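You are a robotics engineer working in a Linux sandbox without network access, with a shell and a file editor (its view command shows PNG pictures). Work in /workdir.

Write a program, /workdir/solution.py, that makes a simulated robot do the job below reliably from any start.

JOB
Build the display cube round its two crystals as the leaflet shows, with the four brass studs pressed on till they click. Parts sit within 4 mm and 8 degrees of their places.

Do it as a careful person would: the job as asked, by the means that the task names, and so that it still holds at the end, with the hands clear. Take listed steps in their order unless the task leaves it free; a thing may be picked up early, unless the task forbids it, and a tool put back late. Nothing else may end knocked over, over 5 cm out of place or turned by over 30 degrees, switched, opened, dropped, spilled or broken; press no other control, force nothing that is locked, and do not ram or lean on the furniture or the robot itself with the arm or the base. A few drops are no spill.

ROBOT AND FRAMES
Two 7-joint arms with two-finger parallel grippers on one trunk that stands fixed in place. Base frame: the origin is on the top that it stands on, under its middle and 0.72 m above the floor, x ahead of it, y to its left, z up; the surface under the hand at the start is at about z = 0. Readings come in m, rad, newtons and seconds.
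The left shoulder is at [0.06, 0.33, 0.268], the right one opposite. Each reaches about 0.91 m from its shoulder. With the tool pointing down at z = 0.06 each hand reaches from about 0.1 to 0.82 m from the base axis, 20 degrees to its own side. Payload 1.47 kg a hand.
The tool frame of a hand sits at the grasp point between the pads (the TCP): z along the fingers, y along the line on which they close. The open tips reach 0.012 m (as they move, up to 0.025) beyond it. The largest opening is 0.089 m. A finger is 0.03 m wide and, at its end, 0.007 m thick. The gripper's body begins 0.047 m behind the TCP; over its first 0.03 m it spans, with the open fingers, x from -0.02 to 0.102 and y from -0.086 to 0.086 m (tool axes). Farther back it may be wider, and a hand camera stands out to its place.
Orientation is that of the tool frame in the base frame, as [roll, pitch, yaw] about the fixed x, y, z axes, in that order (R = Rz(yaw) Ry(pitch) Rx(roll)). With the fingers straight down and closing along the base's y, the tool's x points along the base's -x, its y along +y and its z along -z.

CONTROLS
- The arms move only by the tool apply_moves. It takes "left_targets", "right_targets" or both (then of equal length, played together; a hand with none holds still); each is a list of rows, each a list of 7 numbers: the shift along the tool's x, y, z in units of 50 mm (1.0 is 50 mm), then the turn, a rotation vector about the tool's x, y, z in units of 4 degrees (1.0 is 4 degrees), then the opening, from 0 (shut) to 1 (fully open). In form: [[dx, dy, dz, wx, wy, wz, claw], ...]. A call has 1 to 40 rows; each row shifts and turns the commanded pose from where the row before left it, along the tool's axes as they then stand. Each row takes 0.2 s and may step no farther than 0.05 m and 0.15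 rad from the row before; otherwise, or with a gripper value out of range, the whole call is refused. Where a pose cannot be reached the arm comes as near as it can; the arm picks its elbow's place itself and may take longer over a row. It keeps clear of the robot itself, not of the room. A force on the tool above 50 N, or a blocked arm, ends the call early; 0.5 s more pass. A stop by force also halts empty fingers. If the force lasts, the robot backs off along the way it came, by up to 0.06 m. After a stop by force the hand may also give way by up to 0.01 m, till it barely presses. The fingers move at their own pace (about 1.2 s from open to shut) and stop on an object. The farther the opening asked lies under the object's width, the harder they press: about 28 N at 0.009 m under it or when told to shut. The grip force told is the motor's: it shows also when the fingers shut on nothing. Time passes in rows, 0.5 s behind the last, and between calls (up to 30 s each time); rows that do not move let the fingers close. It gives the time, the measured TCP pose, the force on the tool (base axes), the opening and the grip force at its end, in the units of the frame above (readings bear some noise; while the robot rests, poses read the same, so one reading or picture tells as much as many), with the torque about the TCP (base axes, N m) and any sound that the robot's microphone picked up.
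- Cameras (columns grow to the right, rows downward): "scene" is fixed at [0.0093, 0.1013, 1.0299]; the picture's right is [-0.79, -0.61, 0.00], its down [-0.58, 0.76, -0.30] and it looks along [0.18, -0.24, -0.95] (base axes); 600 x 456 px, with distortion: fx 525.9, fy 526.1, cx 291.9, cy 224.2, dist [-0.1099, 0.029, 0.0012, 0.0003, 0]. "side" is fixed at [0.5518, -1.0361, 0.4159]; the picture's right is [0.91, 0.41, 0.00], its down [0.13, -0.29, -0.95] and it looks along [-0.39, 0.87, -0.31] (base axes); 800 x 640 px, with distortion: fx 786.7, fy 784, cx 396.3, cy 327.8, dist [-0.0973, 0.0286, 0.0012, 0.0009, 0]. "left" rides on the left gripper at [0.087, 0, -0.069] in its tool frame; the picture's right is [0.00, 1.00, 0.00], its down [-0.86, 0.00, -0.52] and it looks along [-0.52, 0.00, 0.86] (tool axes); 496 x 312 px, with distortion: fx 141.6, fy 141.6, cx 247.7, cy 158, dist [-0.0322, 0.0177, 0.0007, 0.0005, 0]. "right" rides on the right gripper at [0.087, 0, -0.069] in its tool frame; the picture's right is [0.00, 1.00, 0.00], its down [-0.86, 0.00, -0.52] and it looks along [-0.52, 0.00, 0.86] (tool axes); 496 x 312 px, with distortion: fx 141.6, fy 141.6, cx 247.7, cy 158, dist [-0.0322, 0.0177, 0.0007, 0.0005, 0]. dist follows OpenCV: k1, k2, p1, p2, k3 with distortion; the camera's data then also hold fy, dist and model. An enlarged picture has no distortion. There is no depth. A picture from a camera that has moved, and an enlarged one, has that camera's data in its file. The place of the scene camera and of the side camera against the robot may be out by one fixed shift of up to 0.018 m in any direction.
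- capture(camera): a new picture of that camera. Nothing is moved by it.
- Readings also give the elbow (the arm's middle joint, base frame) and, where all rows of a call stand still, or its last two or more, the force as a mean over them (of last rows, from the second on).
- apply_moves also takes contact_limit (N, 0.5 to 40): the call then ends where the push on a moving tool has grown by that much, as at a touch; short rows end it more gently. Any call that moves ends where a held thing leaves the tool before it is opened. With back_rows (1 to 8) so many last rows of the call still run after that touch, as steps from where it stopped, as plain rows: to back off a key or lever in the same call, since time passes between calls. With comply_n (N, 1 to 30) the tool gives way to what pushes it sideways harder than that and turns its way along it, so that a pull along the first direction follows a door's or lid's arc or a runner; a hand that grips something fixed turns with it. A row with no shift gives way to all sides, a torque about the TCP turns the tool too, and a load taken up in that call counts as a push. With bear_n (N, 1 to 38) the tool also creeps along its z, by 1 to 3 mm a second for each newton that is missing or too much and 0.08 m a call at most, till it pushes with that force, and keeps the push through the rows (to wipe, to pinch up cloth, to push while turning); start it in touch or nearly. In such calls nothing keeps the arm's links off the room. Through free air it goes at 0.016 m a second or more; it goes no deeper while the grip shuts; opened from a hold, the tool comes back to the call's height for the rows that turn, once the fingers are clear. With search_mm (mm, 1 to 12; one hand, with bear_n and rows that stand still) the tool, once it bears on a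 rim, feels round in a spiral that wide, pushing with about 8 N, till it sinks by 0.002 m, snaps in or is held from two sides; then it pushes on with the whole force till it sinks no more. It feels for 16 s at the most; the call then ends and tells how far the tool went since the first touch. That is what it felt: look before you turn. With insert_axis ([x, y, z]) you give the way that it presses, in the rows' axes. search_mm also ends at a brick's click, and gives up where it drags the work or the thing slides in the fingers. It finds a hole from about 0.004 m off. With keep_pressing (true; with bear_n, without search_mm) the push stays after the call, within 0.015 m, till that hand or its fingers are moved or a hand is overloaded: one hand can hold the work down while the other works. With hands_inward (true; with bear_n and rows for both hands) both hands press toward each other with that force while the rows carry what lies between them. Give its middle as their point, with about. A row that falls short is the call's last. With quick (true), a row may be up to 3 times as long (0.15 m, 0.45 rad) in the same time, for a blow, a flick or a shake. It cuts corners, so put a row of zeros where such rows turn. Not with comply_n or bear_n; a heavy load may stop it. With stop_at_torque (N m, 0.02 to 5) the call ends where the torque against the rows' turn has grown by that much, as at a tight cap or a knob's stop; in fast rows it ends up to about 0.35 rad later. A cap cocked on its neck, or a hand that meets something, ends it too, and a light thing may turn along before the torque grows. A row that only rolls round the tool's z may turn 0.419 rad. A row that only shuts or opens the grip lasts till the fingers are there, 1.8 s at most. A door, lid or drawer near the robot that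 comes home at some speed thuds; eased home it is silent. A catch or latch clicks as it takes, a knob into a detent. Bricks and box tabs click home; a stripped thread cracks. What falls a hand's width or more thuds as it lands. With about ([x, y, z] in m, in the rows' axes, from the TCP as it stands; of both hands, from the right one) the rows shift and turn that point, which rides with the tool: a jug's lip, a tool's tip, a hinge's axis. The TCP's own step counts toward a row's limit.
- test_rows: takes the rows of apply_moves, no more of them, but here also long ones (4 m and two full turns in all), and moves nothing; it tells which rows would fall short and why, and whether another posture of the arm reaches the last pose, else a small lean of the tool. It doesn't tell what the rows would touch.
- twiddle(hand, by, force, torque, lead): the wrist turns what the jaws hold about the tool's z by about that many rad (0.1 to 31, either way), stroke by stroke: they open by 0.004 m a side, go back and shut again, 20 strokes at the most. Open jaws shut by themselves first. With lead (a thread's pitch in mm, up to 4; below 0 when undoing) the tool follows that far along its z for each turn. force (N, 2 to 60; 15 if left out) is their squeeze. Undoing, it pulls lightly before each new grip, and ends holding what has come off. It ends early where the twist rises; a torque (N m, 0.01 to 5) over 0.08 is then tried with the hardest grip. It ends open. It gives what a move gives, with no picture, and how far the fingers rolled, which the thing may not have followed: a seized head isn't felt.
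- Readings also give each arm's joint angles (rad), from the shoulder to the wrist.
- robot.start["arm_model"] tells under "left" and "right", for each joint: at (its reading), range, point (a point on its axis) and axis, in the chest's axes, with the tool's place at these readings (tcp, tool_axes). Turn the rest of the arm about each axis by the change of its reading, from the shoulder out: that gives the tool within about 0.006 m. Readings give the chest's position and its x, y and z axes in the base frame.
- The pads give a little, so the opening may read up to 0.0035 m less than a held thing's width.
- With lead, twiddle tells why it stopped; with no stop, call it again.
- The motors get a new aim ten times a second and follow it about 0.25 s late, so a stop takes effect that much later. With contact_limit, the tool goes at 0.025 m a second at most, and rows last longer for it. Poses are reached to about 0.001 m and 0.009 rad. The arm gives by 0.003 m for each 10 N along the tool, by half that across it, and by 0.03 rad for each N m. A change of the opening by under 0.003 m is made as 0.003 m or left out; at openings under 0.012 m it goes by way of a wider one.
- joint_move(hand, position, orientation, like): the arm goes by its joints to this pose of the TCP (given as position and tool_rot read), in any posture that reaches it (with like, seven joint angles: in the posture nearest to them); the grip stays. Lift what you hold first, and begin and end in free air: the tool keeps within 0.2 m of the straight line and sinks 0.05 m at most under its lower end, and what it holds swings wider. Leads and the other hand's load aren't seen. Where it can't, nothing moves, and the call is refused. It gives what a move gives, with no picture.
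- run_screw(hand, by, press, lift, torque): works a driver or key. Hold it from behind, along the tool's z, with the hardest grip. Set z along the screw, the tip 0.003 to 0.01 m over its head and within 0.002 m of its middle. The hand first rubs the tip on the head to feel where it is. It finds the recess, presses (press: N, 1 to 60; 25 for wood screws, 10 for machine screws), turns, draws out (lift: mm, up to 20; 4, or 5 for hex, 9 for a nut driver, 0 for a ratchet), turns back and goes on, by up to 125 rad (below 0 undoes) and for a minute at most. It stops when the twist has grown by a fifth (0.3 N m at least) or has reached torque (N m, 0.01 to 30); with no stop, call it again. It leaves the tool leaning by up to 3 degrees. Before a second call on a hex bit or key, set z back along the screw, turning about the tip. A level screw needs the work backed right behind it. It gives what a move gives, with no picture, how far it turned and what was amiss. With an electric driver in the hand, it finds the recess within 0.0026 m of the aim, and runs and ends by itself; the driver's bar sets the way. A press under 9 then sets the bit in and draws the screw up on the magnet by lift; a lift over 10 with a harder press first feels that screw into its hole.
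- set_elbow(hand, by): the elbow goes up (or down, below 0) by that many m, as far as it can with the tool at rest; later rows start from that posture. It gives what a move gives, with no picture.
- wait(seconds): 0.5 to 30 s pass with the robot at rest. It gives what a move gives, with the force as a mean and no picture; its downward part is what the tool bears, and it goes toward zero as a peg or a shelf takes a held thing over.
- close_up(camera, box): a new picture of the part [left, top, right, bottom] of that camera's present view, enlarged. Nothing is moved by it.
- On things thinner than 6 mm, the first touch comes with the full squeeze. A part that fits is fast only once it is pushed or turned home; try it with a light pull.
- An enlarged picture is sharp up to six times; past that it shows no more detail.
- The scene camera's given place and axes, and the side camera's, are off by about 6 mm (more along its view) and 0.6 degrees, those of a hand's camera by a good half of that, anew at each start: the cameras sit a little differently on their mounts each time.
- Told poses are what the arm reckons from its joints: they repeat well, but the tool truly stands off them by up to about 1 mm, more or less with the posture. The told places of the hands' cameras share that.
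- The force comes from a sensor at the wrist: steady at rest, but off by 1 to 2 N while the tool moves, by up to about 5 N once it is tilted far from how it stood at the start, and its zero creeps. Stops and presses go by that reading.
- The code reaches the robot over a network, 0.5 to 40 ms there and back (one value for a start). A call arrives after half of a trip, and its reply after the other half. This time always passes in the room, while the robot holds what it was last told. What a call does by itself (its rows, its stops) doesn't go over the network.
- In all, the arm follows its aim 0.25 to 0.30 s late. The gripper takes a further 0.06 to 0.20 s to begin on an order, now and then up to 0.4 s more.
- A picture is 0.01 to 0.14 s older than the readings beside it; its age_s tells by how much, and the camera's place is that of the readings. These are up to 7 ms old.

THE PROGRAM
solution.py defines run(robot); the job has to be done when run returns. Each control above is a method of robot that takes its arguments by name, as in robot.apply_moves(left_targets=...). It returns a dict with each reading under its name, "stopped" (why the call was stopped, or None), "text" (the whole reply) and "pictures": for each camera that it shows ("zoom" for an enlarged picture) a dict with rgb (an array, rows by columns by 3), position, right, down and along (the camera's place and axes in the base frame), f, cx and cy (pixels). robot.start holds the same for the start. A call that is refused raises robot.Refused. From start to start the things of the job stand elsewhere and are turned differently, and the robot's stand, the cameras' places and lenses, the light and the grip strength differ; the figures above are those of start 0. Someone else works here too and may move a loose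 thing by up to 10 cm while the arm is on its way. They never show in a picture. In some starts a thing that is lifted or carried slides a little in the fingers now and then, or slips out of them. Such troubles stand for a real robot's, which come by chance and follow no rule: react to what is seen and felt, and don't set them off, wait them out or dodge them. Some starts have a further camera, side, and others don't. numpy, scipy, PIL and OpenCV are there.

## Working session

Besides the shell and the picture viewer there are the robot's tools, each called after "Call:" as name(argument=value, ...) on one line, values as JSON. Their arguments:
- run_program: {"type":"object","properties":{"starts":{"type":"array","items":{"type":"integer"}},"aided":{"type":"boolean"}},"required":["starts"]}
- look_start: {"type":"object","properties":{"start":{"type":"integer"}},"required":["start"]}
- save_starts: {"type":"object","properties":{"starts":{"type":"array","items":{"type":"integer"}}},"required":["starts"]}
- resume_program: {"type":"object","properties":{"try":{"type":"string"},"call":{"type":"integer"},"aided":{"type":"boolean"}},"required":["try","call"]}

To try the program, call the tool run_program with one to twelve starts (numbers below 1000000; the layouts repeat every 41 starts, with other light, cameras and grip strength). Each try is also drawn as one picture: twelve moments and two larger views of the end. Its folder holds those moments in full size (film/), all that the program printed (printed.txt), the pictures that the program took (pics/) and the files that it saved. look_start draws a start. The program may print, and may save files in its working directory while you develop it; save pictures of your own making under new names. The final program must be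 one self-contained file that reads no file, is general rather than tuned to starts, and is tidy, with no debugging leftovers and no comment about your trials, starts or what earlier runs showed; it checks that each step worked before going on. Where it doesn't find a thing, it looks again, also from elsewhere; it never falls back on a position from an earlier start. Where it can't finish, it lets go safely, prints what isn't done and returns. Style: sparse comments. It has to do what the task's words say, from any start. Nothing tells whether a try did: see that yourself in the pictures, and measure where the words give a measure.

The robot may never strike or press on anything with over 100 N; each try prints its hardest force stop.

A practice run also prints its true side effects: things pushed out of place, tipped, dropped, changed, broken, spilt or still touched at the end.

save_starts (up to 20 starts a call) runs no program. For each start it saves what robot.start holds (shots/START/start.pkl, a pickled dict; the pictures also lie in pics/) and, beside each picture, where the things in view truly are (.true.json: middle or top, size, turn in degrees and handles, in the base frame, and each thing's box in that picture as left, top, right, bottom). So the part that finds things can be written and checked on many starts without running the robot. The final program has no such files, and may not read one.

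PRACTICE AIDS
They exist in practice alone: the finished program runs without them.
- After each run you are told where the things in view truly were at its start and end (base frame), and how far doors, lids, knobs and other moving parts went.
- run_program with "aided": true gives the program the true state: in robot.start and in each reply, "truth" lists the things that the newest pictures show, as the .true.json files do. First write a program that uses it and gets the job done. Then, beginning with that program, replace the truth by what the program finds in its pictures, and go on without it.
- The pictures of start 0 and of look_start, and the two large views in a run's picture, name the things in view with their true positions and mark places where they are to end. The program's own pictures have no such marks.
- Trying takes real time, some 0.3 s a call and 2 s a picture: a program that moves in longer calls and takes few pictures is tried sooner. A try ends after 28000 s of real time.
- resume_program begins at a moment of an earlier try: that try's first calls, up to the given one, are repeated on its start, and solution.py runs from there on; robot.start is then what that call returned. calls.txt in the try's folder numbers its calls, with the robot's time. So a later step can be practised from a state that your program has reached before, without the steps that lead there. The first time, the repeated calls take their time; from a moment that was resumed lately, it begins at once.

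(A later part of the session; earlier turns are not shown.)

```bash
cd /workdir && cat src/a_kin.py src/dbg.py src/b_plan.py
```

```text
"""Builds the display cube: crystals, mirror, side panes, clips, top pane, studs."""
from collections import namedtuple

import cv2
import numpy as np
from scipy.optimize import least_squares
from scipy.spatial.transform import Rotation

# ---------------------------------------------------------------- geometry

HANDS = ("left", "right")
UP = np.array([0.0, 0.0, 1.0])


class Trouble(Exception):
    """A step that could not be done as planned."""


class Lost(Trouble):
    """A thing is not where it was last seen."""

    def __init__(self, part):
        super().__init__(f"the {part.kind.name} is not where it was")
        self.part = part


def vec(*v):
    return np.array(v, float)


def norm(v):
    return np.linalg.norm(v, axis=-1)


def rot(v):
    return Rotation.from_rotvec(v).as_matrix()


def rotvec(R):
    return Rotation.from_matrix(R).as_rotvec()


def rz(a):
    return rot([0, 0, a])


def wrap(a, period=2 * np.pi):
    return (a + period / 2) % period - period / 2


def frame(p=(0, 0, 0), R=None):
    T = np.eye(4)
    T[:3, 3] = p
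    if R is not None:
        T[:3, :3] = R
    return T


def flat(x, y, yaw=0.0, z=0.0):
    return frame((x, y, z), rz(yaw))


def inv(T):
    return frame(-T[:3, :3].T @ T[:3, 3], T[:3, :3].T)


def put(T, points):
    return np.asarray(points, float) @ T[:3, :3].T + T[:3, 3]


def moved(T, d):
    return frame(T[:3, 3] + d, T[:3, :3])


def nudge(x):
    return frame(x[:3], rot(x[3:6]))


def yaw_of(T):
    return np.arctan2(T[1, 0], T[0, 0])


def lean_of(T):
    return np.arccos(np.clip(T[2, 2], -1, 1))


def down(yaw, tilt=0.0):
    """Fingers down, camera looking toward yaw; a tilt above 0 raises the camera and turns it downward."""
    return rz(yaw) @ np.diag([-1.0, 1.0, -1.0]) @ rot([0, tilt, 0])


# ---------------------------------------------------------------- arm model

# The right arm with all joints at zero, from its shoulder; the left arm is its mirror image.
JOINT_AT = vec([0, 0, 0], [0, 0, 0], [0, 0, .293], [.0525, 0, .293], [-.025, 0, .6355], [-.025, 0, .6355],
               [-.101, 0, .7325])
TOOL_ZERO = frame((-.101, 0, .8823), np.diag([-1.0, -1.0, 1.0]))
LINK_BALLS = vec(  # link, x, y, z, radius
    [1, 0, 0, -.08, .049], [1, 0, -.005, 0, .055],
    [2, 0, .07, 0, .053], [2, 0, .07, .057, .051], [2, 0, .07, .115, .053], [2, 0, .01, .11, .05],
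    [2, 0, 0, .17, .047],
    [3, .008, .005, .235, .047], [3, .05, .022, .293, .053],
    [4, .05, -.06, .293, .053], [4, .012, -.06, .337, .049], [4, -.022, -.06, .378, .052],
    [4, -.025, 0, .38, .048], [4, -.025, 0, .43, .045],
    [5, -.025, 0, .477, .046], [5, -.025, -.04, .525, .042], [5, -.025, -.055, .578, .04],
    [5, -.025, -.052, .635, .046],
    [6, -.025, .012, .635, .05], [6, -.065, .01, .635, .048], [6, -.101, 0, .632, .05],
    [6, -.101, 0, .69, .046], [6, -.158, 0, .62, .024])
LINK = LINK_BALLS[:, 0].astype(int)


class Kinematics:
    def __init__(self, hand, start):
        model = start["arm_model"][hand]
        self.shoulder = np.round(vec(*model["point"][0]) + start["chest position"], 3)
        self.mirror = vec(1, -1 if hand == "left" else 1, 1)
        self.low, self.high = np.array(model["range"]).T

    def chain(self, q):
        """Turn and shift of every link for many postures, in the unmirrored shoulder frame."""
        n = len(q)
        R, t = np.tile(np.eye(3), (n, 1, 1)), np.zeros((n, 3))
        Rs, ts = [R], [t]
        cos, sin = np.cos(q), np.sin(q)
        for j in range(7):
            a, b = (2, 0) if j % 2 else (0, 1)
            new = R.copy()
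            c, s = cos[:, j, None], sin[:, j, None]
            new[:, :, a] = c * R[:, :, a] + s * R[:, :, b]
            new[:, :, b] = c * R[:, :, b] - s * R[:, :, a]
            t = t + (R - new) @ JOINT_AT[j]
            R = new
            Rs.append(R)
            ts.append(t)
        return np.stack(Rs, 1), np.stack(ts, 1)

    def tools(self, R, t):
        m = self.mirror
        T = np.tile(np.eye(4), (len(R), 1, 1))
        T[:, :3, :3] = (R[:, 7] @ TOOL_ZERO[:3, :3]) * np.outer(m, m)
        T[:, :3, 3] = (R[:, 7] @ TOOL_ZERO[:3, 3] + t[:, 7]) * m + self.shoulder
        return T

    def fk(self, q):
        T = self.tools(*self.chain(np.atleast_2d(q)))
        return T if np.ndim(q) > 1 else T[0]

    def balls(self, q):
        R, t = self.chain(np.atleast_2d(q))
        c = np.einsum("nkij,kj->nki", R[:, LINK], LINK_BALLS[:, 1:4]) + t[:, LINK]
        return c * self.mirror + self.shoulder, self.tools(R, t)

    def ik(self, goals, seeds, steps=40, slack=0.06):
        """Damped least squares from each seed to its goal; gives the postures and which arrived."""
        m = self.mirror
        q = np.array(seeds, float).reshape(-1, 7)
        goals = np.broadcast_to(goals, (len(q), 4, 4))
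        gR = goals[:, :3, :3] * np.outer(m, m) @ TOOL_ZERO[:3, :3]
        gp = (goals[:, :3, 3] - self.shoulder) * m
        done = np.zeros(len(q), bool)
        for _ in range(steps):
            k = np.flatnonzero(~done)
            R, t = self.chain(q[k])
            p = R[:, 7] @ TOOL_ZERO[:3, 3] + t[:, 7]
            e = np.hstack([gp[k] - p, .3 * rotvec(gR[k] @ R[:, 7].transpose(0, 2, 1))])
            size = norm(e)
            done[k] = size < 5e-5
            if done.all():
                break
            axes = np.stack([R[:, j, :, 1 if j % 2 else 2] for j in range(7)], 1)
            at = np.einsum("nkij,kj->nki", R[:, :7], JOINT_AT) + t[:, :7]
            J = np.concatenate([np.cross(axes, p[:, None] - at), .3 * axes], 2)
            pull = np.einsum("nji,ni->nj", J, e)
            J[((q[k] <= self.low + slack) & (pull < 0)) | ((q[k] >= self.high - slack) & (pull > 0))] = 0
            H = J.transpose(0, 2, 1) @ J + (1e-5 + .1 * size ** 2)[:, None, None] * np.eye(6)
            dq = (J @ np.linalg.solve(H, e[..., None]))[..., 0]
            dq *= np.minimum(1, .6 / (np.abs(dq).max(1) + 1e-9))[:, None]
            q[k] = np.clip(q[k] + dq, self.low + slack, self.high - slack)
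        return q, done

np.set_printoptions(precision=4,suppress=True,linewidth=170)  # DEBUG
def log(*a):  # DEBUG
    with open('log.txt','a') as f: print(*a,file=f)  # DEBUG
TRUTH=[[]]  # DEBUG
TN={'plinth':'cube plinth','mirror':'mirror pane','clip':'chrome clip','stud':'brass stud','rack':'pane holder'}  # DEBUG
def terr(kind,pose):  # DEBUG
    c=put(pose,[0,0,kind.height/2 if kind.name!='plinth' else .02]); T=[t for t in TRUTH[0] if t['name']==TN.get(kind.name,kind.name)]  # DEBUG
    if not T: return ''  # DEBUG
    t=min(T,key=lambda t:norm(t['centre']-c)); return 'TRUE%s t%d'%(np.round((t['centre']-c)@pose[:3,:3]*1e3,1),t['tilt'])  # DEBUG
def mm(T): return '[%.1f %.1f %.1f | %.1f %.1f %.1f]'%(*(T[:3,3]*1e3),*np.degrees(Rotation.from_matrix(T[:3,:3]).as_euler('xyz')))  # DEBUG
SNAP=[0]  # DEBUG
def snap(name,view,*items):  # DEBUG
    import pickle  # DEBUG
    im=view.rgb[...,::-1].copy()  # DEBUG
    for shape,pose in items:  # DEBUG
        for p in shape.shown(view,pose)[1]: cv2.circle(im,tuple(int(x) for x in p*16),10,(0,0,255),-1,cv2.LINE_AA,4)  # DEBUG
    SNAP[0]+=1; cv2.putText(im,'%d %s'%(SNAP[0],name),(4,14),0,.5,(0,255,255),1); cv2.imwrite('s%03d_%s.jpg'%(SNAP[0],name.replace(' ','_')),im)  # DEBUG
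    d={k:v for k,v in view.__dict__.items() if k not in('cache','arm')}; d['mount']=view.arm.mount.copy() if view.arm else None; d['hand']=view.arm.name if view.arm else None; d['poses']=[p for _,p in items]  # DEBUG
    pickle.dump(d,open('s%03d.pkl'%SNAP[0],'wb'))  # DEBUG


def tip_of(gap):
    """How far the finger tips reach past the TCP."""
    return np.sqrt(.055 ** 2 - (gap / 2 - .009) ** 2) - .030


def hand_balls(gap):
    tip, half = tip_of(gap), gap / 2
    wide = gap / MAX_GAP
    elbow = vec(.046 + .031 * wide, -.047 - .025 * wide ** 2)
    balls = [[.086, 0, -.079, .021], [.058, 0, -.102, .012], [-.04, 0, -.103, .026], [0, 0, -.15, .043]]
    for s in (-1, 1):
        balls += [[x, s * (half + .0035), tip - .0038, .0038] for x in (-.012, -.004, .004, .012)]
        balls += [[x, s * (half + .0085), tip - z, .0085] for x in (-.007, .007) for z in (.016, .03, .044)]
        balls += [[0, s * elbow[0], elbow[1], .013],
                  [0, s * (elbow[0] + half + .012) / 2, (elbow[1] + tip - .047) / 2, .013],
                  [0, s * .017, -.112, .04], [.008, s * .025, -.07, .028], [-.008, s * .025, -.07, .028]]
    return vec(*balls)


def block(T, centre, size, round_=0.0):
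    """An obstacle: a box with its upright edges rounded."""
    return inv(T @ frame(centre)), vec(*size) / 2, round_


def drum(T, z0, z1, radius):
    return block(T, (0, 0, (z0 + z1) / 2), (2 * radius, 2 * radius, z1 - z0), radius)


def distance(obstacle, points):
    back, half, r = obstacle
    d = np.abs(put(back, points)) - half
    x, y = d[..., 0] + r, d[..., 1] + r
    side = np.hypot(np.maximum(x, 0), np.maximum(y, 0)) + np.minimum(np.maximum(x, y), 0) - r
    z = d[..., 2]
    return np.hypot(np.maximum(side, 0), np.maximum(z, 0)) + np.minimum(np.maximum(side, z), 0)


def stand_blocks(shoulders):
    blocks = [drum(frame(), 0, .047, .049), drum(frame(), 0, .09, .04),
              block(frame(), (-.008, 0, .1), (.17, .054, .026), .005),
              drum(frame((.006, 0, .1), rot([0, -.22, 0])), 0, .8, .023),
              block(frame(), (-.13, 0, .8), (.16, .2, .16))]
    for x, y, _ in shoulders:
        blocks += [drum(flat(x, y), 0, .17, .048), drum(flat(x, y), 0, .013, .064),
                   block(flat(x, y), (-.06, 0, .03), (.07, .055, .04))]
    return blocks


# ---------------------------------------------------------------- motion

MAX_GAP = .0888
JOINT_MARGIN = .16


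class Space:
    """What one arm has to keep clear of, at one moment."""

    def __init__(self, arm, things, gap=None, load=None, margin=.004, other=None, alone=False):
        self.kin, self.things, self.margin = arm.kin, things, margin
        self.stand = arm.stand
        self.hand = hand_balls(arm.gap if gap is None else gap)
        self.fingers = len(self.hand)
        if load is not None:
            self.hand = np.vstack([self.hand, load])
        self.other = vec([0, 0, 9, 0]) if alone else arm.other.body(other)

    def hand_points(self, T):
        return np.einsum("nij,kj->nki", T[:, :3, :3], self.hand[:, :3]) + T[:, None, :3, 3]

    @staticmethod
    def apart(points, radii, blocks):
        room = np.full(len(points), 1.0)
        low, high = points.min((0, 1)), points.max((0, 1))
        for b in blocks:
            if distance(b, (low + high) / 2) < norm(high - low) / 2 + .12:
                room = np.minimum(room, (distance(b, points) - radii).min(1))
        return room

    def hand_room(self, T):
        """Clearance of the gripper and its load beyond the margin; below 0 is too close."""
        points, r = self.hand_points(T), self.hand[:, 3]
        spare = np.where(r > .01, .004, 0) + self.margin
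        floor = (points[..., 2] - r - np.where(r > .01, .008, 0))[:, :self.fingers].min(1)
        if self.margin > .005:
            floor = np.minimum(floor, (points[..., 2] - r).min(1) - self.margin)
        return np.minimum.reduce([self.apart(points, r + spare, self.things),
                                  self.apart(points, r + spare + .001, self.stand),
                                  np.where(floor > 0, 1, floor)])

    def room(self, q):
        q = np.atleast_2d(q)
        links, T = self.kin.balls(q)
        r = LINK_BALLS[:, 4]
        big = self.hand[:, 3] > .008
        moving = np.concatenate([links, self.hand_points(T)[:, big]], 1)
        size = np.r_[r, self.hand[big, 3]]
        index = np.r_[LINK, np.full(big.sum(), 7)]
        arm = LINK >= 2
        rooms = [self.hand_room(T), links[:, arm, 2].min(1) - .08,
                 self.apart(links[:, arm], r[arm] + .012, self.things),
                 self.apart(links[:, arm], r[arm] + .008, self.stand),
                 (norm(moving[:, :, None] - self.other[:, :3]) - size[:, None] - self.other[:, 3]).min((1, 2)) - .02]
        for near, far in ((LINK <= 2, index >= 5), (LINK == 1, index == 4), ((LINK == 3) | (LINK == 4), index == 7)):
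            gaps = norm(links[:, near, None] - moving[:, None, far]) - r[near, None] - size[far]
            rooms.append(gaps.min((1, 2)) - .008)
        return np.minimum.reduce(rooms)

    def postures(self, goals, now):
        """For each goal, clear postures that reach it: (goal's index, posture, cost), cheapest first."""
        kin = self.kin
        seeds, owner = [], []
        for i, T in enumerate(goals):
            x, y, _ = (put(T, [0, 0, -.24]) - kin.shoulder) * kin.mirror
            heading, reach = np.arctan2(y, x), np.hypot(x, y)
            lean, bend = np.interp(reach, [.1, .4, .7], [-.6, .1, 1.1]), np.interp(reach, [.1, .4, .7], [2.8, 2.1, .7])
            trials = [[heading - s, lean, s, bend, 0, 1.2, 0] for s in (0, .7, -.7)]
            trials += [[heading - s * .6, .9, s * 1.7, bend, -s * .9, 1.5, 0] for s in (1, -1)]
            seeds += trials + [now]
            owner += [i] * (len(trials) + 1)
        seeds, owner = np.array(seeds), np.array(owner)
        goals = np.array(goals)[owner]
        seeds[:, 0] = np.clip(wrap(seeds[:, 0]), -2.8, 2.8)
        rel = kin.fk(seeds)[:, :3, :3].transpose(0, 2, 1) @ goals[:, :3, :3]
        roll = np.arctan2(rel[:, 1, 0] - rel[:, 0, 1], rel[:, 0, 0] + rel[:, 1, 1])
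        seeds[:, 6] = np.clip(wrap(seeds[:, 6] + roll * kin.mirror[1]), -2.8, 2.8)
        q, ok = kin.ik(goals, seeds, slack=JOINT_MARGIN)
        ok &= (q[:, 3] > .5) & (np.abs(q[:, 4]) < 2.2) & (np.abs(q[:, 2]) < 2.4) & (np.abs(q[:, 5]) > .15)
        q, owner = q[ok], owner[ok]
        if not len(q):
            return []
        room = self.room(q)
        edge = np.minimum(q - kin.low, kin.high - q).min(1)
        cost = (.06 * np.abs(q - now) @ vec(1, 1, 1, 1, .6, .6, .4) + .15 * np.abs(q[:, 2]) + .1 * np.abs(q[:, 4])
                + 25 * np.maximum(.025 - room, 0) + 2 * np.maximum(.4 - edge, 0) + np.maximum(.9 - q[:, 3], 0))
        return [(owner[k], q[k], cost[k]) for k in np.argsort(cost) if room[k] > 0]

    def slide(self, q, goal):
        """The posture after a straight move to goal, or None if that isn't clear."""
        start = self.kin.fk(q)
        steps = int(max(norm(goal[:3, 3] - start[:3, 3]) / .015, norm(turn_between(start, goal)) / .1)) + 1
        path = []
        for k in range(1, steps + 1):
            new, ok = self.kin.ik(between(start, goal, k / steps), q, steps=12, slack=0)
            if not ok[0] or np.abs(new[0] - q).max() > .3:
                return None
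            q = new[0]
            path.append(q)
        path = np.array(path)
        edge = np.minimum(path - self.kin.low, self.kin.high - path).min()
        return q if edge > JOINT_MARGIN - .05 and q[3] > .4 and self.room(path).min() > 0 else None

    def route(self, start, goal, rng):
        """Clear joint-space waypoints from start to goal, or None."""
        ends = np.minimum(self.room([start, goal]), 0) - .0005

        def clear(a, b):
            n = int(np.abs(b - a) @ vec(.7, .7, .4, .5, .25, .3, .1) / .02) + 2
            q = np.linspace(a, b, n)
            need = np.minimum(np.where(norm(q - start) < .5, ends[0], 0), np.where(norm(q - goal) < .5, ends[1], 0))
            upright = self.kin.fk(q)[:, 2, 2].max() < .3
            return upright and all((self.room(q[k::4]) >= need[k::4]).all() for k in range(min(4, n)))

        def shorten(path):
            out = [path[0]]
            while len(path) > 1:
                k = next(k for k in range(len(path) - 1, 0, -1) if k == 1 or clear(path[0], path[k]))
                out.append(path[k])
                path = path[k:]
            return out

        def raised(q, dz):
            up, ok = self.kin.ik(moved(self.kin.fk(q), dz * UP), q, slack=JOINT_MARGIN)
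            return up[0] if ok[0] else q

        if clear(start, goal):
            return [start, goal]
        for height in (.12, .18, .24, .32):
            path = [start, *(raised(q, max(height - self.kin.fk(q)[2, 3], 0)) for q in (start, goal)), goal]
            if all(clear(a, b) for a, b in zip(path, path[1:])):
                return shorten(path)
        trees = [([start], [-1]), ([goal], [-1])]
        low = np.maximum(np.minimum(start, goal) - .9, self.kin.low + JOINT_MARGIN)
        high = np.minimum(np.maximum(start, goal) + .9, self.kin.high - JOINT_MARGIN)

        def grow(tree, target, reach):
            k = int(np.argmin(norm(np.array(tree[0]) - target)))
            d = target - tree[0][k]
            new = tree[0][k] + d * min(1, reach / (norm(d) + 1e-9))
            if self.room(new)[0] <= 0 or not clear(tree[0][k], new):
                return False
            tree[0].append(new)
            tree[1].append(k)
            return True

        def trace(tree):
            k, path = len(tree[0]) - 1, []
            while k >= 0:
                path.append(tree[0][k])
                k = tree[1][k]
            return path

        for n in range(700):
            a, b = trees[n % 2], trees[1 - n % 2]
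            if grow(a, rng.uniform(low, high), rng.choice([.3, .6, 1.2])) and grow(b, a[0][-1], 99):
                return shorten(trace(trees[0])[::-1] + trace(trees[1])[1:])
        return None


def turn_between(A, B):
    return rotvec(A[:3, :3].T @ B[:3, :3])


def between(A, B, t):
    return frame(A[:3, 3] + t * (B[:3, 3] - A[:3, 3]), A[:3, :3] @ rot(t * turn_between(A, B)))
```

```bash
cd /workdir && cat src/c_arm.py src/d_view.py
```

```text
class Arm:
    def __init__(self, robot, name):
        self.robot, self.name = robot, name
        self.kin = Kinematics(name, robot.start)
        self.other = self.stand = self.load = None
        self.mount, self.bias = np.zeros(6), np.zeros(3)
        self.read(robot.start)
        self.aim = self.T
        self.claw = self.gap / MAX_GAP
        self.lens = robot.start["pictures"][name]
        self.eye = inv(self.T) @ View(self.lens).T

    def read(self, reply):
        def get(key):
            return np.array(reply[f"{self.name}_{key}"], float)

        self.T = frame(get("position") - self.bias, Rotation.from_euler("xyz", get("tool_rot")).as_matrix())
        self.q, self.force, self.gap = get("joint angles"), get("force"), float(get("finger_gap"))
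        self.reply = reply
        self.heard = "click" in reply["text"].lower()
        return reply

    def body(self, q=None):
        """The arm and its gripper as balls: x, y, z, radius."""
        centres, T = self.kin.balls(self.q if q is None else q)
        grip = hand_balls(self.gap)
        return np.vstack([np.c_[centres[0], LINK_BALLS[:, 4]],
                          np.c_[put(T[0], grip[:, :3]), grip[:, 3]][grip[:, 3] > .008]])

    def rows(self, rows, **options):
        return self.read(self.robot.apply_moves(**{self.name + "_targets": rows}, **options))

    def glide(self, goal, step=.02, rest=0, **options):
        """A straight move; tells whether it ran to its end."""
        start = self.aim
        n = int(max(norm(goal[:3, 3] - start[:3, 3]) / step, norm(turn_between(start, goal)) / .1)) + 1
        n = min(n, 40 - rest)
        poses = [between(start, goal, k / n) for k in range(n + 1)] + [goal] * rest
        rows = [[*((inv(a) @ b)[:3, 3] / .05), *(turn_between(a, b) / np.radians(4)), self.claw]
                for a, b in zip(poses, poses[1:])]
        return self.arrived(goal, self.rows(rows, **options))

    def arrived(self, goal, reply):
        there = norm(self.T[:3, 3] - goal[:3, 3]) < .002 + .0004 * norm(self.force)
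        there = there and norm(turn_between(self.T, goal)) < .03 and not reply["stopped"]
        self.aim = goal if there else self.T
        return there

    def swing(self, path):
        """Follows joint-space waypoints in pieces short enough to be nearly straight."""
        for a, b in zip(path, path[1:]):
            for n in range(1, 12):
                q = np.linspace(a, b, 2 * n + 1)
                p = self.kin.fk(q)[:, :3, 3]
                if norm(p[1::2] - (p[:-1:2] + p[2::2]) / 2).max() < .025 and np.abs(b - a)[:6].max() / n < 1:
                    break
            for like in q[2::2]:
                goal = self.kin.fk(like)
                try:
                    reply = self.read(self.robot.joint_move(
                        hand=self.name, position=goal[:3, 3].tolist(), like=like.tolist(),
                        orientation=Rotation.from_matrix(goal[:3, :3]).as_euler("xyz").tolist()))
                except self.robot.Refused as refusal:
                    log("refused", refusal, like)  # DEBUG
                    return False
                if not self.arrived(moved(goal, -self.bias), reply) or np.abs(self.q - like).max() > .35:
                    log("swing off", reply["stopped"], like, self.q)  # DEBUG
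                    return False
        return True

    def grip(self, gap):
        self.claw = float(np.clip(gap / MAX_GAP, 0, 1))
        if self.rows([[0] * 6 + [self.claw]] * 2)["stopped"]:
            self.aim = self.T

    def press(self, force, rows=8, **options):
        """Bears straight down with this force."""
        self.rows([[0] * 6 + [self.claw]] * rows, bear_n=force, insert_axis=(-self.T[2, :3]).tolist(), **options)
        self.aim = moved(self.T, -.0003 * max(self.force[2], 0) * UP)

    def holding(self):
        return -.004 < self.gap - self.load.way.grip.width < .003 and self.gap > .0015

    def rest(self):
        return self.read(self.robot.wait(seconds=.5))

    def view(self, box=None):
        if box is None:
            picture = self.robot.capture(camera=self.name)["pictures"][self.name]
        else:
            picture = self.robot.close_up(camera=self.name, box=box)["pictures"]["zoom"]
        return View(picture, self)

    def camera_at(self, T):
        """What the camera would see with the tool at T, without a picture."""
        view = View(self.lens, self)
        view.told, view.tool = T @ self.eye, T
        return view

    def zoom(self, points):
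        """An enlarged picture that holds all the points."""
        return self.view(self.camera_at(self.T).box_round(points))


# ---------------------------------------------------------------- pictures

class View:
    def __init__(self, picture, arm=None):
        self.rgb, self.arm = picture["rgb"], arm
        axes = np.array([picture["right"], picture["down"], picture["along"]], float).T
        self.told = frame(picture["position"] - (arm.bias if arm else np.zeros(3)),
                          Rotation.from_matrix(axes).as_matrix())
        self.f = vec(picture["f"], picture.get("fy", picture["f"]))
        self.c = vec(picture["cx"], picture["cy"])
        self.dist = np.array(picture.get("dist", np.zeros(5)), float)
        self.size = vec(*self.rgb.shape[1::-1])
        self.tool, self.gap = (arm.T, arm.gap) if arm else (None, None)
        self.cache = {}

    @property
    def T(self):
        return self.told @ nudge(self.arm.mount) if self.arm else self.told

    def pixels(self, points, T=None):
        p = put(inv(self.T if T is None else T), points)
        z = np.maximum(p[..., 2], 1e-4)
        x, y = np.clip(p[..., 0] / z, -2.4, 2.4), np.clip(p[..., 1] / z, -2.4, 2.4)
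        k1, k2, p1, p2, _ = self.dist
        r2 = x * x + y * y
        g = 1 + k1 * r2 + k2 * r2 * r2
        uv = np.stack([x * g + 2 * p1 * x * y + p2 * (r2 + 2 * x * x),
                       y * g + p1 * (r2 + 2 * y * y) + 2 * p2 * x * y], -1) * self.f + self.c
        return np.where(p[..., 2:] > 1e-3, uv, -1e4)

    def rays(self, uv):
        K = vec([self.f[0], 0, self.c[0]], [0, self.f[1], self.c[1]], [0, 0, 1])
        xy = cv2.undistortPoints(np.array(uv, float).reshape(-1, 1, 2), K, self.dist)[:, 0]
        return np.c_[xy, np.ones(len(xy))] @ self.T[:3, :3].T

    def on_level(self, uv, z):
        d, o = self.rays(uv), self.T[:3, 3]
        return o + d * ((z - o[2]) / np.minimum(d[:, 2], -1e-3))[:, None]

    def inside(self, uv, border=2):
        return ((uv > border) & (uv < self.size - 1 - border)).all(-1)

    def box_round(self, points):
        uv = np.clip(self.pixels(points), 0, self.size - 1)
        share = min(max(((uv.max(0) - uv.min(0) + 4) / self.size).max(), 1 / 6), .98)
        half = share * self.size / 2
        middle = np.clip((uv.max(0) + uv.min(0)) / 2, half, self.size - half)
        return [float(v) for v in (*(middle - half), *(middle + half))]

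    def chroma(self):
        """Log red/green and blue/green of each pixel."""
        if "chroma" not in self.cache:
            level = np.log(cv2.GaussianBlur(self.rgb.astype(np.float32), (0, 0), .7) + 14)
            self.cache["chroma"] = level[..., 0] - level[..., 1], level[..., 2] - level[..., 1]
        return self.cache["chroma"]

    def layer(self, cue):
        if cue == "any":
            return self.rgb.astype(np.float32) * .7
        if cue == "bright":
            return self.rgb.astype(np.float32).mean(2, keepdims=True)
        red, blue = self.chroma()
        return {"teal": -90 * red, "purple": 45 * (red + blue), "warm": 70 * (red - blue)}[cue][..., None]

    def slopes(self, cue, blur):
        """Smoothed gradients, scaled so that a step edge reads about its height."""
        if (cue, blur) not in self.cache:
            layer = cv2.GaussianBlur(self.layer(cue), (0, 0), blur)
            gain = 2.5 * np.hypot(blur, 1) / 8
            self.cache[cue, blur] = [np.atleast_3d(cv2.Sobel(layer, -1, dx, 1 - dx, scale=gain)) for dx in (1, 0)]
        return self.cache[cue, blur]

    def edge_strength(self, cue, blur, uv, normal):
        """The step in the cue, across and along lines with these normals; uv is lines x samples x 2."""
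        u, v = uv[..., 0].astype(np.float32), uv[..., 1].astype(np.float32)
        gx, gy = (cv2.remap(g, u, v, cv2.INTER_LINEAR).reshape(*u.shape, -1) for g in self.slopes(cue, blur))
        nx, ny = normal.astype(np.float32).T[:, :, None, None]
        across, along = gx * nx + gy * ny, gx * ny - gy * nx
        across = np.sqrt((across * across).sum(-1)) if cue == "any" else np.maximum(-across[..., 0], 0)
        return across, np.sqrt((along * along).sum(-1))


# ---------------------------------------------------------------- shapes

def oblong(sx, sy, z, x=0.0, y=0.0):
    return vec([-sx, -sy, 0], [sx, -sy, 0], [sx, sy, 0], [-sx, sy, 0]) / 2 + [x, y, z]


def circle(r, z, x=0.0, y=0.0, n=32):
    a = np.arange(n) * 2 * np.pi / n
    return np.c_[x + r * np.cos(a), y + r * np.sin(a), np.full(n, z)]


def unit(v):
    return v / np.maximum(norm(v), 1e-12)[..., None]


class Solid:
    """A convex body through a stack of level rings."""

    def __init__(self, *rings):
        r = self.rings = np.array(rings)
        side = unit(np.cross(np.roll(r, -1, 1)[:-1] - r[:-1], r[1:] - r[:-1]))
        cap = np.tile(UP, (1, r.shape[1], 1))
        self.faces = np.concatenate([-cap, side, cap])
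        self.normals = np.vstack([side.reshape(-1, 3), -UP, UP])
        self.offsets = (r.reshape(-1, 3) @ self.normals.T).max(0)

    def hides(self, points, eye):
        start, end = points @ self.normals.T - self.offsets + 2e-4, eye @ self.normals.T - self.offsets + 2e-4
        t = start / np.where(np.abs(start - end) < 1e-12, 1e-12, start - end)
        enter, leave = np.where(start > end, t, 0).max(1), np.where(start < end, t, 1).min(1)
        return np.maximum(enter, 0) < np.minimum(leave, 1)

    def edges(self, cue, creases=False, lowest=0):
        """Rows of: start, end, the two faces' normals, which way is out, shown as outline only, cue."""
        r, f, n = self.rings, self.faces, self.rings.shape[1]
        rows = [(r[i, k], r[i, (k + 1) % n], f[i, k], f[i + 1, k], f[i, k] + f[i + 1, k], not creases, cue)
                for i in range(lowest, len(r)) for k in range(n)]
        return rows + [(r[i, k], r[i + 1, k], f[i + 1, k], f[i + 1, k - 1], f[i + 1, k] + f[i + 1, k - 1],
                        n > 4 or not creases, cue) for i in range(len(r) - 1) for k in range(n)]


def brick(sx, sy, z0, z1, x=0.0, y=0.0):
    return Solid(oblong(sx, sy, z0, x, y), oblong(sx, sy, z1, x, y))


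def turned(*profile, x=0.0, y=0.0):
    return Solid(*[circle(r, z, x, y) for r, z in profile])


def loop(ring, cue, sign=1):
    """The edge of a patch that faces up and has more (or less) of the cue than what lies round it."""
    return [(a, b, UP, UP, sign * np.cross(b - a, UP), False, cue) for a, b in zip(ring, np.roll(ring, -1, 0))]


class Shape:
    def __init__(self, solids, edges, spacing, clear=(), least=1):
        self.solids = solids
        rows = [(a + (b - a) * (k + .5) / n, unit(b - a), *rest) for a, b, *rest in edges
                for n in [max(int(norm(b - a) / spacing), least)] for k in range(n)]
        self.points, self.along, self.face_a, self.face_b, self.out, self.outline, self.cue = map(np.array, zip(*rows))
        self.corners = np.vstack([s.rings.reshape(-1, 3) for s in [*solids, *clear]])

    def shown(self, view, pose, screens=()):
        """The edge points in sight: their indices, pixels and outward normals in the picture."""
        eye = put(inv(pose), view.T[:3, 3])
        sight = eye - self.points
        a, b = (self.face_a * sight).sum(1) > 0, (self.face_b * sight).sum(1) > 0
        k = np.flatnonzero(np.where(self.outline, a ^ b, a | b))
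        world = put(pose, self.points[k])
        uv = view.pixels(world)
        keep = view.inside(uv)
        for solid in self.solids:
            keep &= ~solid.hides(self.points[k], eye)
        for solid, T in [*screens, *gripper_screens(view)]:
            keep &= ~solid.hides(put(inv(T), world), put(inv(T), view.T[:3, 3]))
        along = view.pixels(world + 1e-4 * self.along[k] @ pose[:3, :3].T) - uv
        normal = unit(along[:, ::-1] * [1, -1])
        out = view.pixels(world + 1e-4 * unit(self.out[k]) @ pose[:3, :3].T) - uv
        normal *= np.where((normal * out).sum(1) < 0, -1, 1)[:, None]
        keep &= norm(along) > .25e-4 * view.f[0] / norm(sight[k])
        return k[keep], uv[keep], normal[keep]


def gripper_screens(view):
    if view.tool is None:
        return []
    if "gripper" not in view.cache:
        tip, half = tip_of(view.gap), view.gap / 2
        solids = [brick(.072, .108, -.16, -.05)]
        for s in (-1, 1):
            solids += [brick(.031, .0075, tip - .055, tip + .001, y=s * (half + .004)),
                       brick(.034, .032, -.06, tip - .046, y=s * (half + .019)),
                       brick(.024, .019, tip - .06, tip - .007, y=s * (half + .0095))]
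        view.cache["gripper"] = [(s, view.tool) for s in solids]
    return view.cache["gripper"]


def sweep(shape, view, pose, reach, step, turns=(0.0,), screens=(), axes=(0, 1)):
    """The best of a grid of shifts along two of the pose's axes and turns about the third; gives score and pose."""
    grid = np.arange(-round(reach / step), round(reach / step) + 1) * step
    shifts = np.stack(np.meshgrid(grid, grid), -1).reshape(-1, 2)
    ways = pose[:3, list(axes)].T
    blur = float(np.clip(round(.55 * step * view.f[0] / norm(pose[:3, 3] - view.T[:3, 3])), 1, 8))
    best = (0.0, pose)
    for turn in turns:
        trial = pose @ frame(R=rot(turn * np.eye(3)[3 - sum(axes)]))
        k, uv, normal = shape.shown(view, trial, screens)
        if len(k) < 10:
            continue
        thin = slice(None, None, 1 + len(k) // 250)
        k, uv, normal = k[thin], uv[thin], normal[thin]
        world = put(trial, shape.points[k])
        flow = np.stack([(view.pixels(world + 1e-3 * w) - uv) / 1e-3 for w in ways], 1)
        score = np.zeros(len(shifts))
        for cue in set(shape.cue[k]):
            m = shape.cue[k] == cue
            across, along = view.edge_strength(cue, blur, uv[m, None] + shifts @ flow[m], normal[m])
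            score += (across ** 2 / (across ** 2 + 6 * along ** 2 + 18 ** 2)).sum(0) / len(k)
        if score.max() > best[0]:
            best = (score.max(), moved(trial, shifts[score.argmax()] @ ways))
    return best


def match(shape, view, pose, window, screens=()):
    """Picture edges within window (m) of the shape's: points, pixels, normals, and how many were sought."""
    k, uv, normal = shape.shown(view, pose, screens)
    if not len(k):
        return np.zeros((0, 3)), uv, normal, 0
    span = max(window * view.f[0] / norm(put(pose, shape.points[k].mean(0)) - view.T[:3, 3]), 2.0)
    offsets = np.linspace(-span, span, 2 * int(span * 1.5) + 3)
    found, good = np.zeros(len(k)), np.zeros(len(k), bool)
    for cue in set(shape.cue[k]):
        m = shape.cue[k] == cue
        across, along = view.edge_strength(cue, 1.0, uv[m, None] + offsets[:, None] * normal[m, None], normal[m])
        a, b, c = across[:, :-2], across[:, 1:-1], across[:, 2:]
        peak = (b >= a) & (b > c) & (b > 7) & (b > 1.6 * along[:, 1:-1])
        worth = np.where(peak, np.sqrt(b) * np.exp(-(offsets[1:-1] / span) ** 2), 0)
        row, j = np.arange(len(b)), worth.argmax(1)
        a, b, c = a[row, j], b[row, j], c[row, j]
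        found[m] = offsets[j + 1] + (offsets[1] - offsets[0]) * .5 * (c - a) / np.maximum(2 * b - a - c, 1e-6)
        good[m] = worth.max(1) > 0
    return shape.points[k][good], (uv + found[:, None] * normal)[good], normal[good], len(k)


def misfit(view, pose, matches, T=None):
    points, uv, normal, _ = matches
    return ((view.pixels(put(pose, points), T) - uv) * normal).sum(1)


def fit(shape, views, pose, give, windows=(.002, .0012, .0007), screens=()):
    """Aligns the shape's edges with the pictures; give is the spread of the pose's six errors, in its own axes.

    Gives the pose and the share of the edge points that found an edge."""
    give, x = vec(*give), np.zeros(6)
    for window in windows:
        found = [(v, match(shape, v, pose @ nudge(x * give), window, screens), v.T) for v in views]
        found = [f for f in found if len(f[1][0]) >= 4]
        if not found:
            return pose, 0.0

        def errors(x):
            return np.concatenate([misfit(v, pose @ nudge(x * give), m, T) for v, m, T in found])

        scale = np.concatenate([np.full(len(m[0]), max(.3 * window * v.f[0] / norm(pose[:3, 3] - T[:3, 3]), .7))
                                for v, m, T in found])
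        e = errors(x)
        J = np.stack([(errors(x + 1e-3 * d) - e) / 1e-3 for d in np.eye(6)], 1)
        dx = np.zeros(6)
        for _ in range(8):
            w = min(.5, 40 / len(e)) / (1 + ((e + J @ dx) / scale) ** 2) ** 2
            dx = -np.linalg.solve(J.T @ (w[:, None] * J) + np.eye(6), J.T @ (w * e) + x)
        x = x + dx
    hits = (np.abs(e + J @ dx) < 2 * scale).sum()
    return pose @ nudge(x * give), hits / max(sum(m[3] for _, m, _ in found), 20)
```

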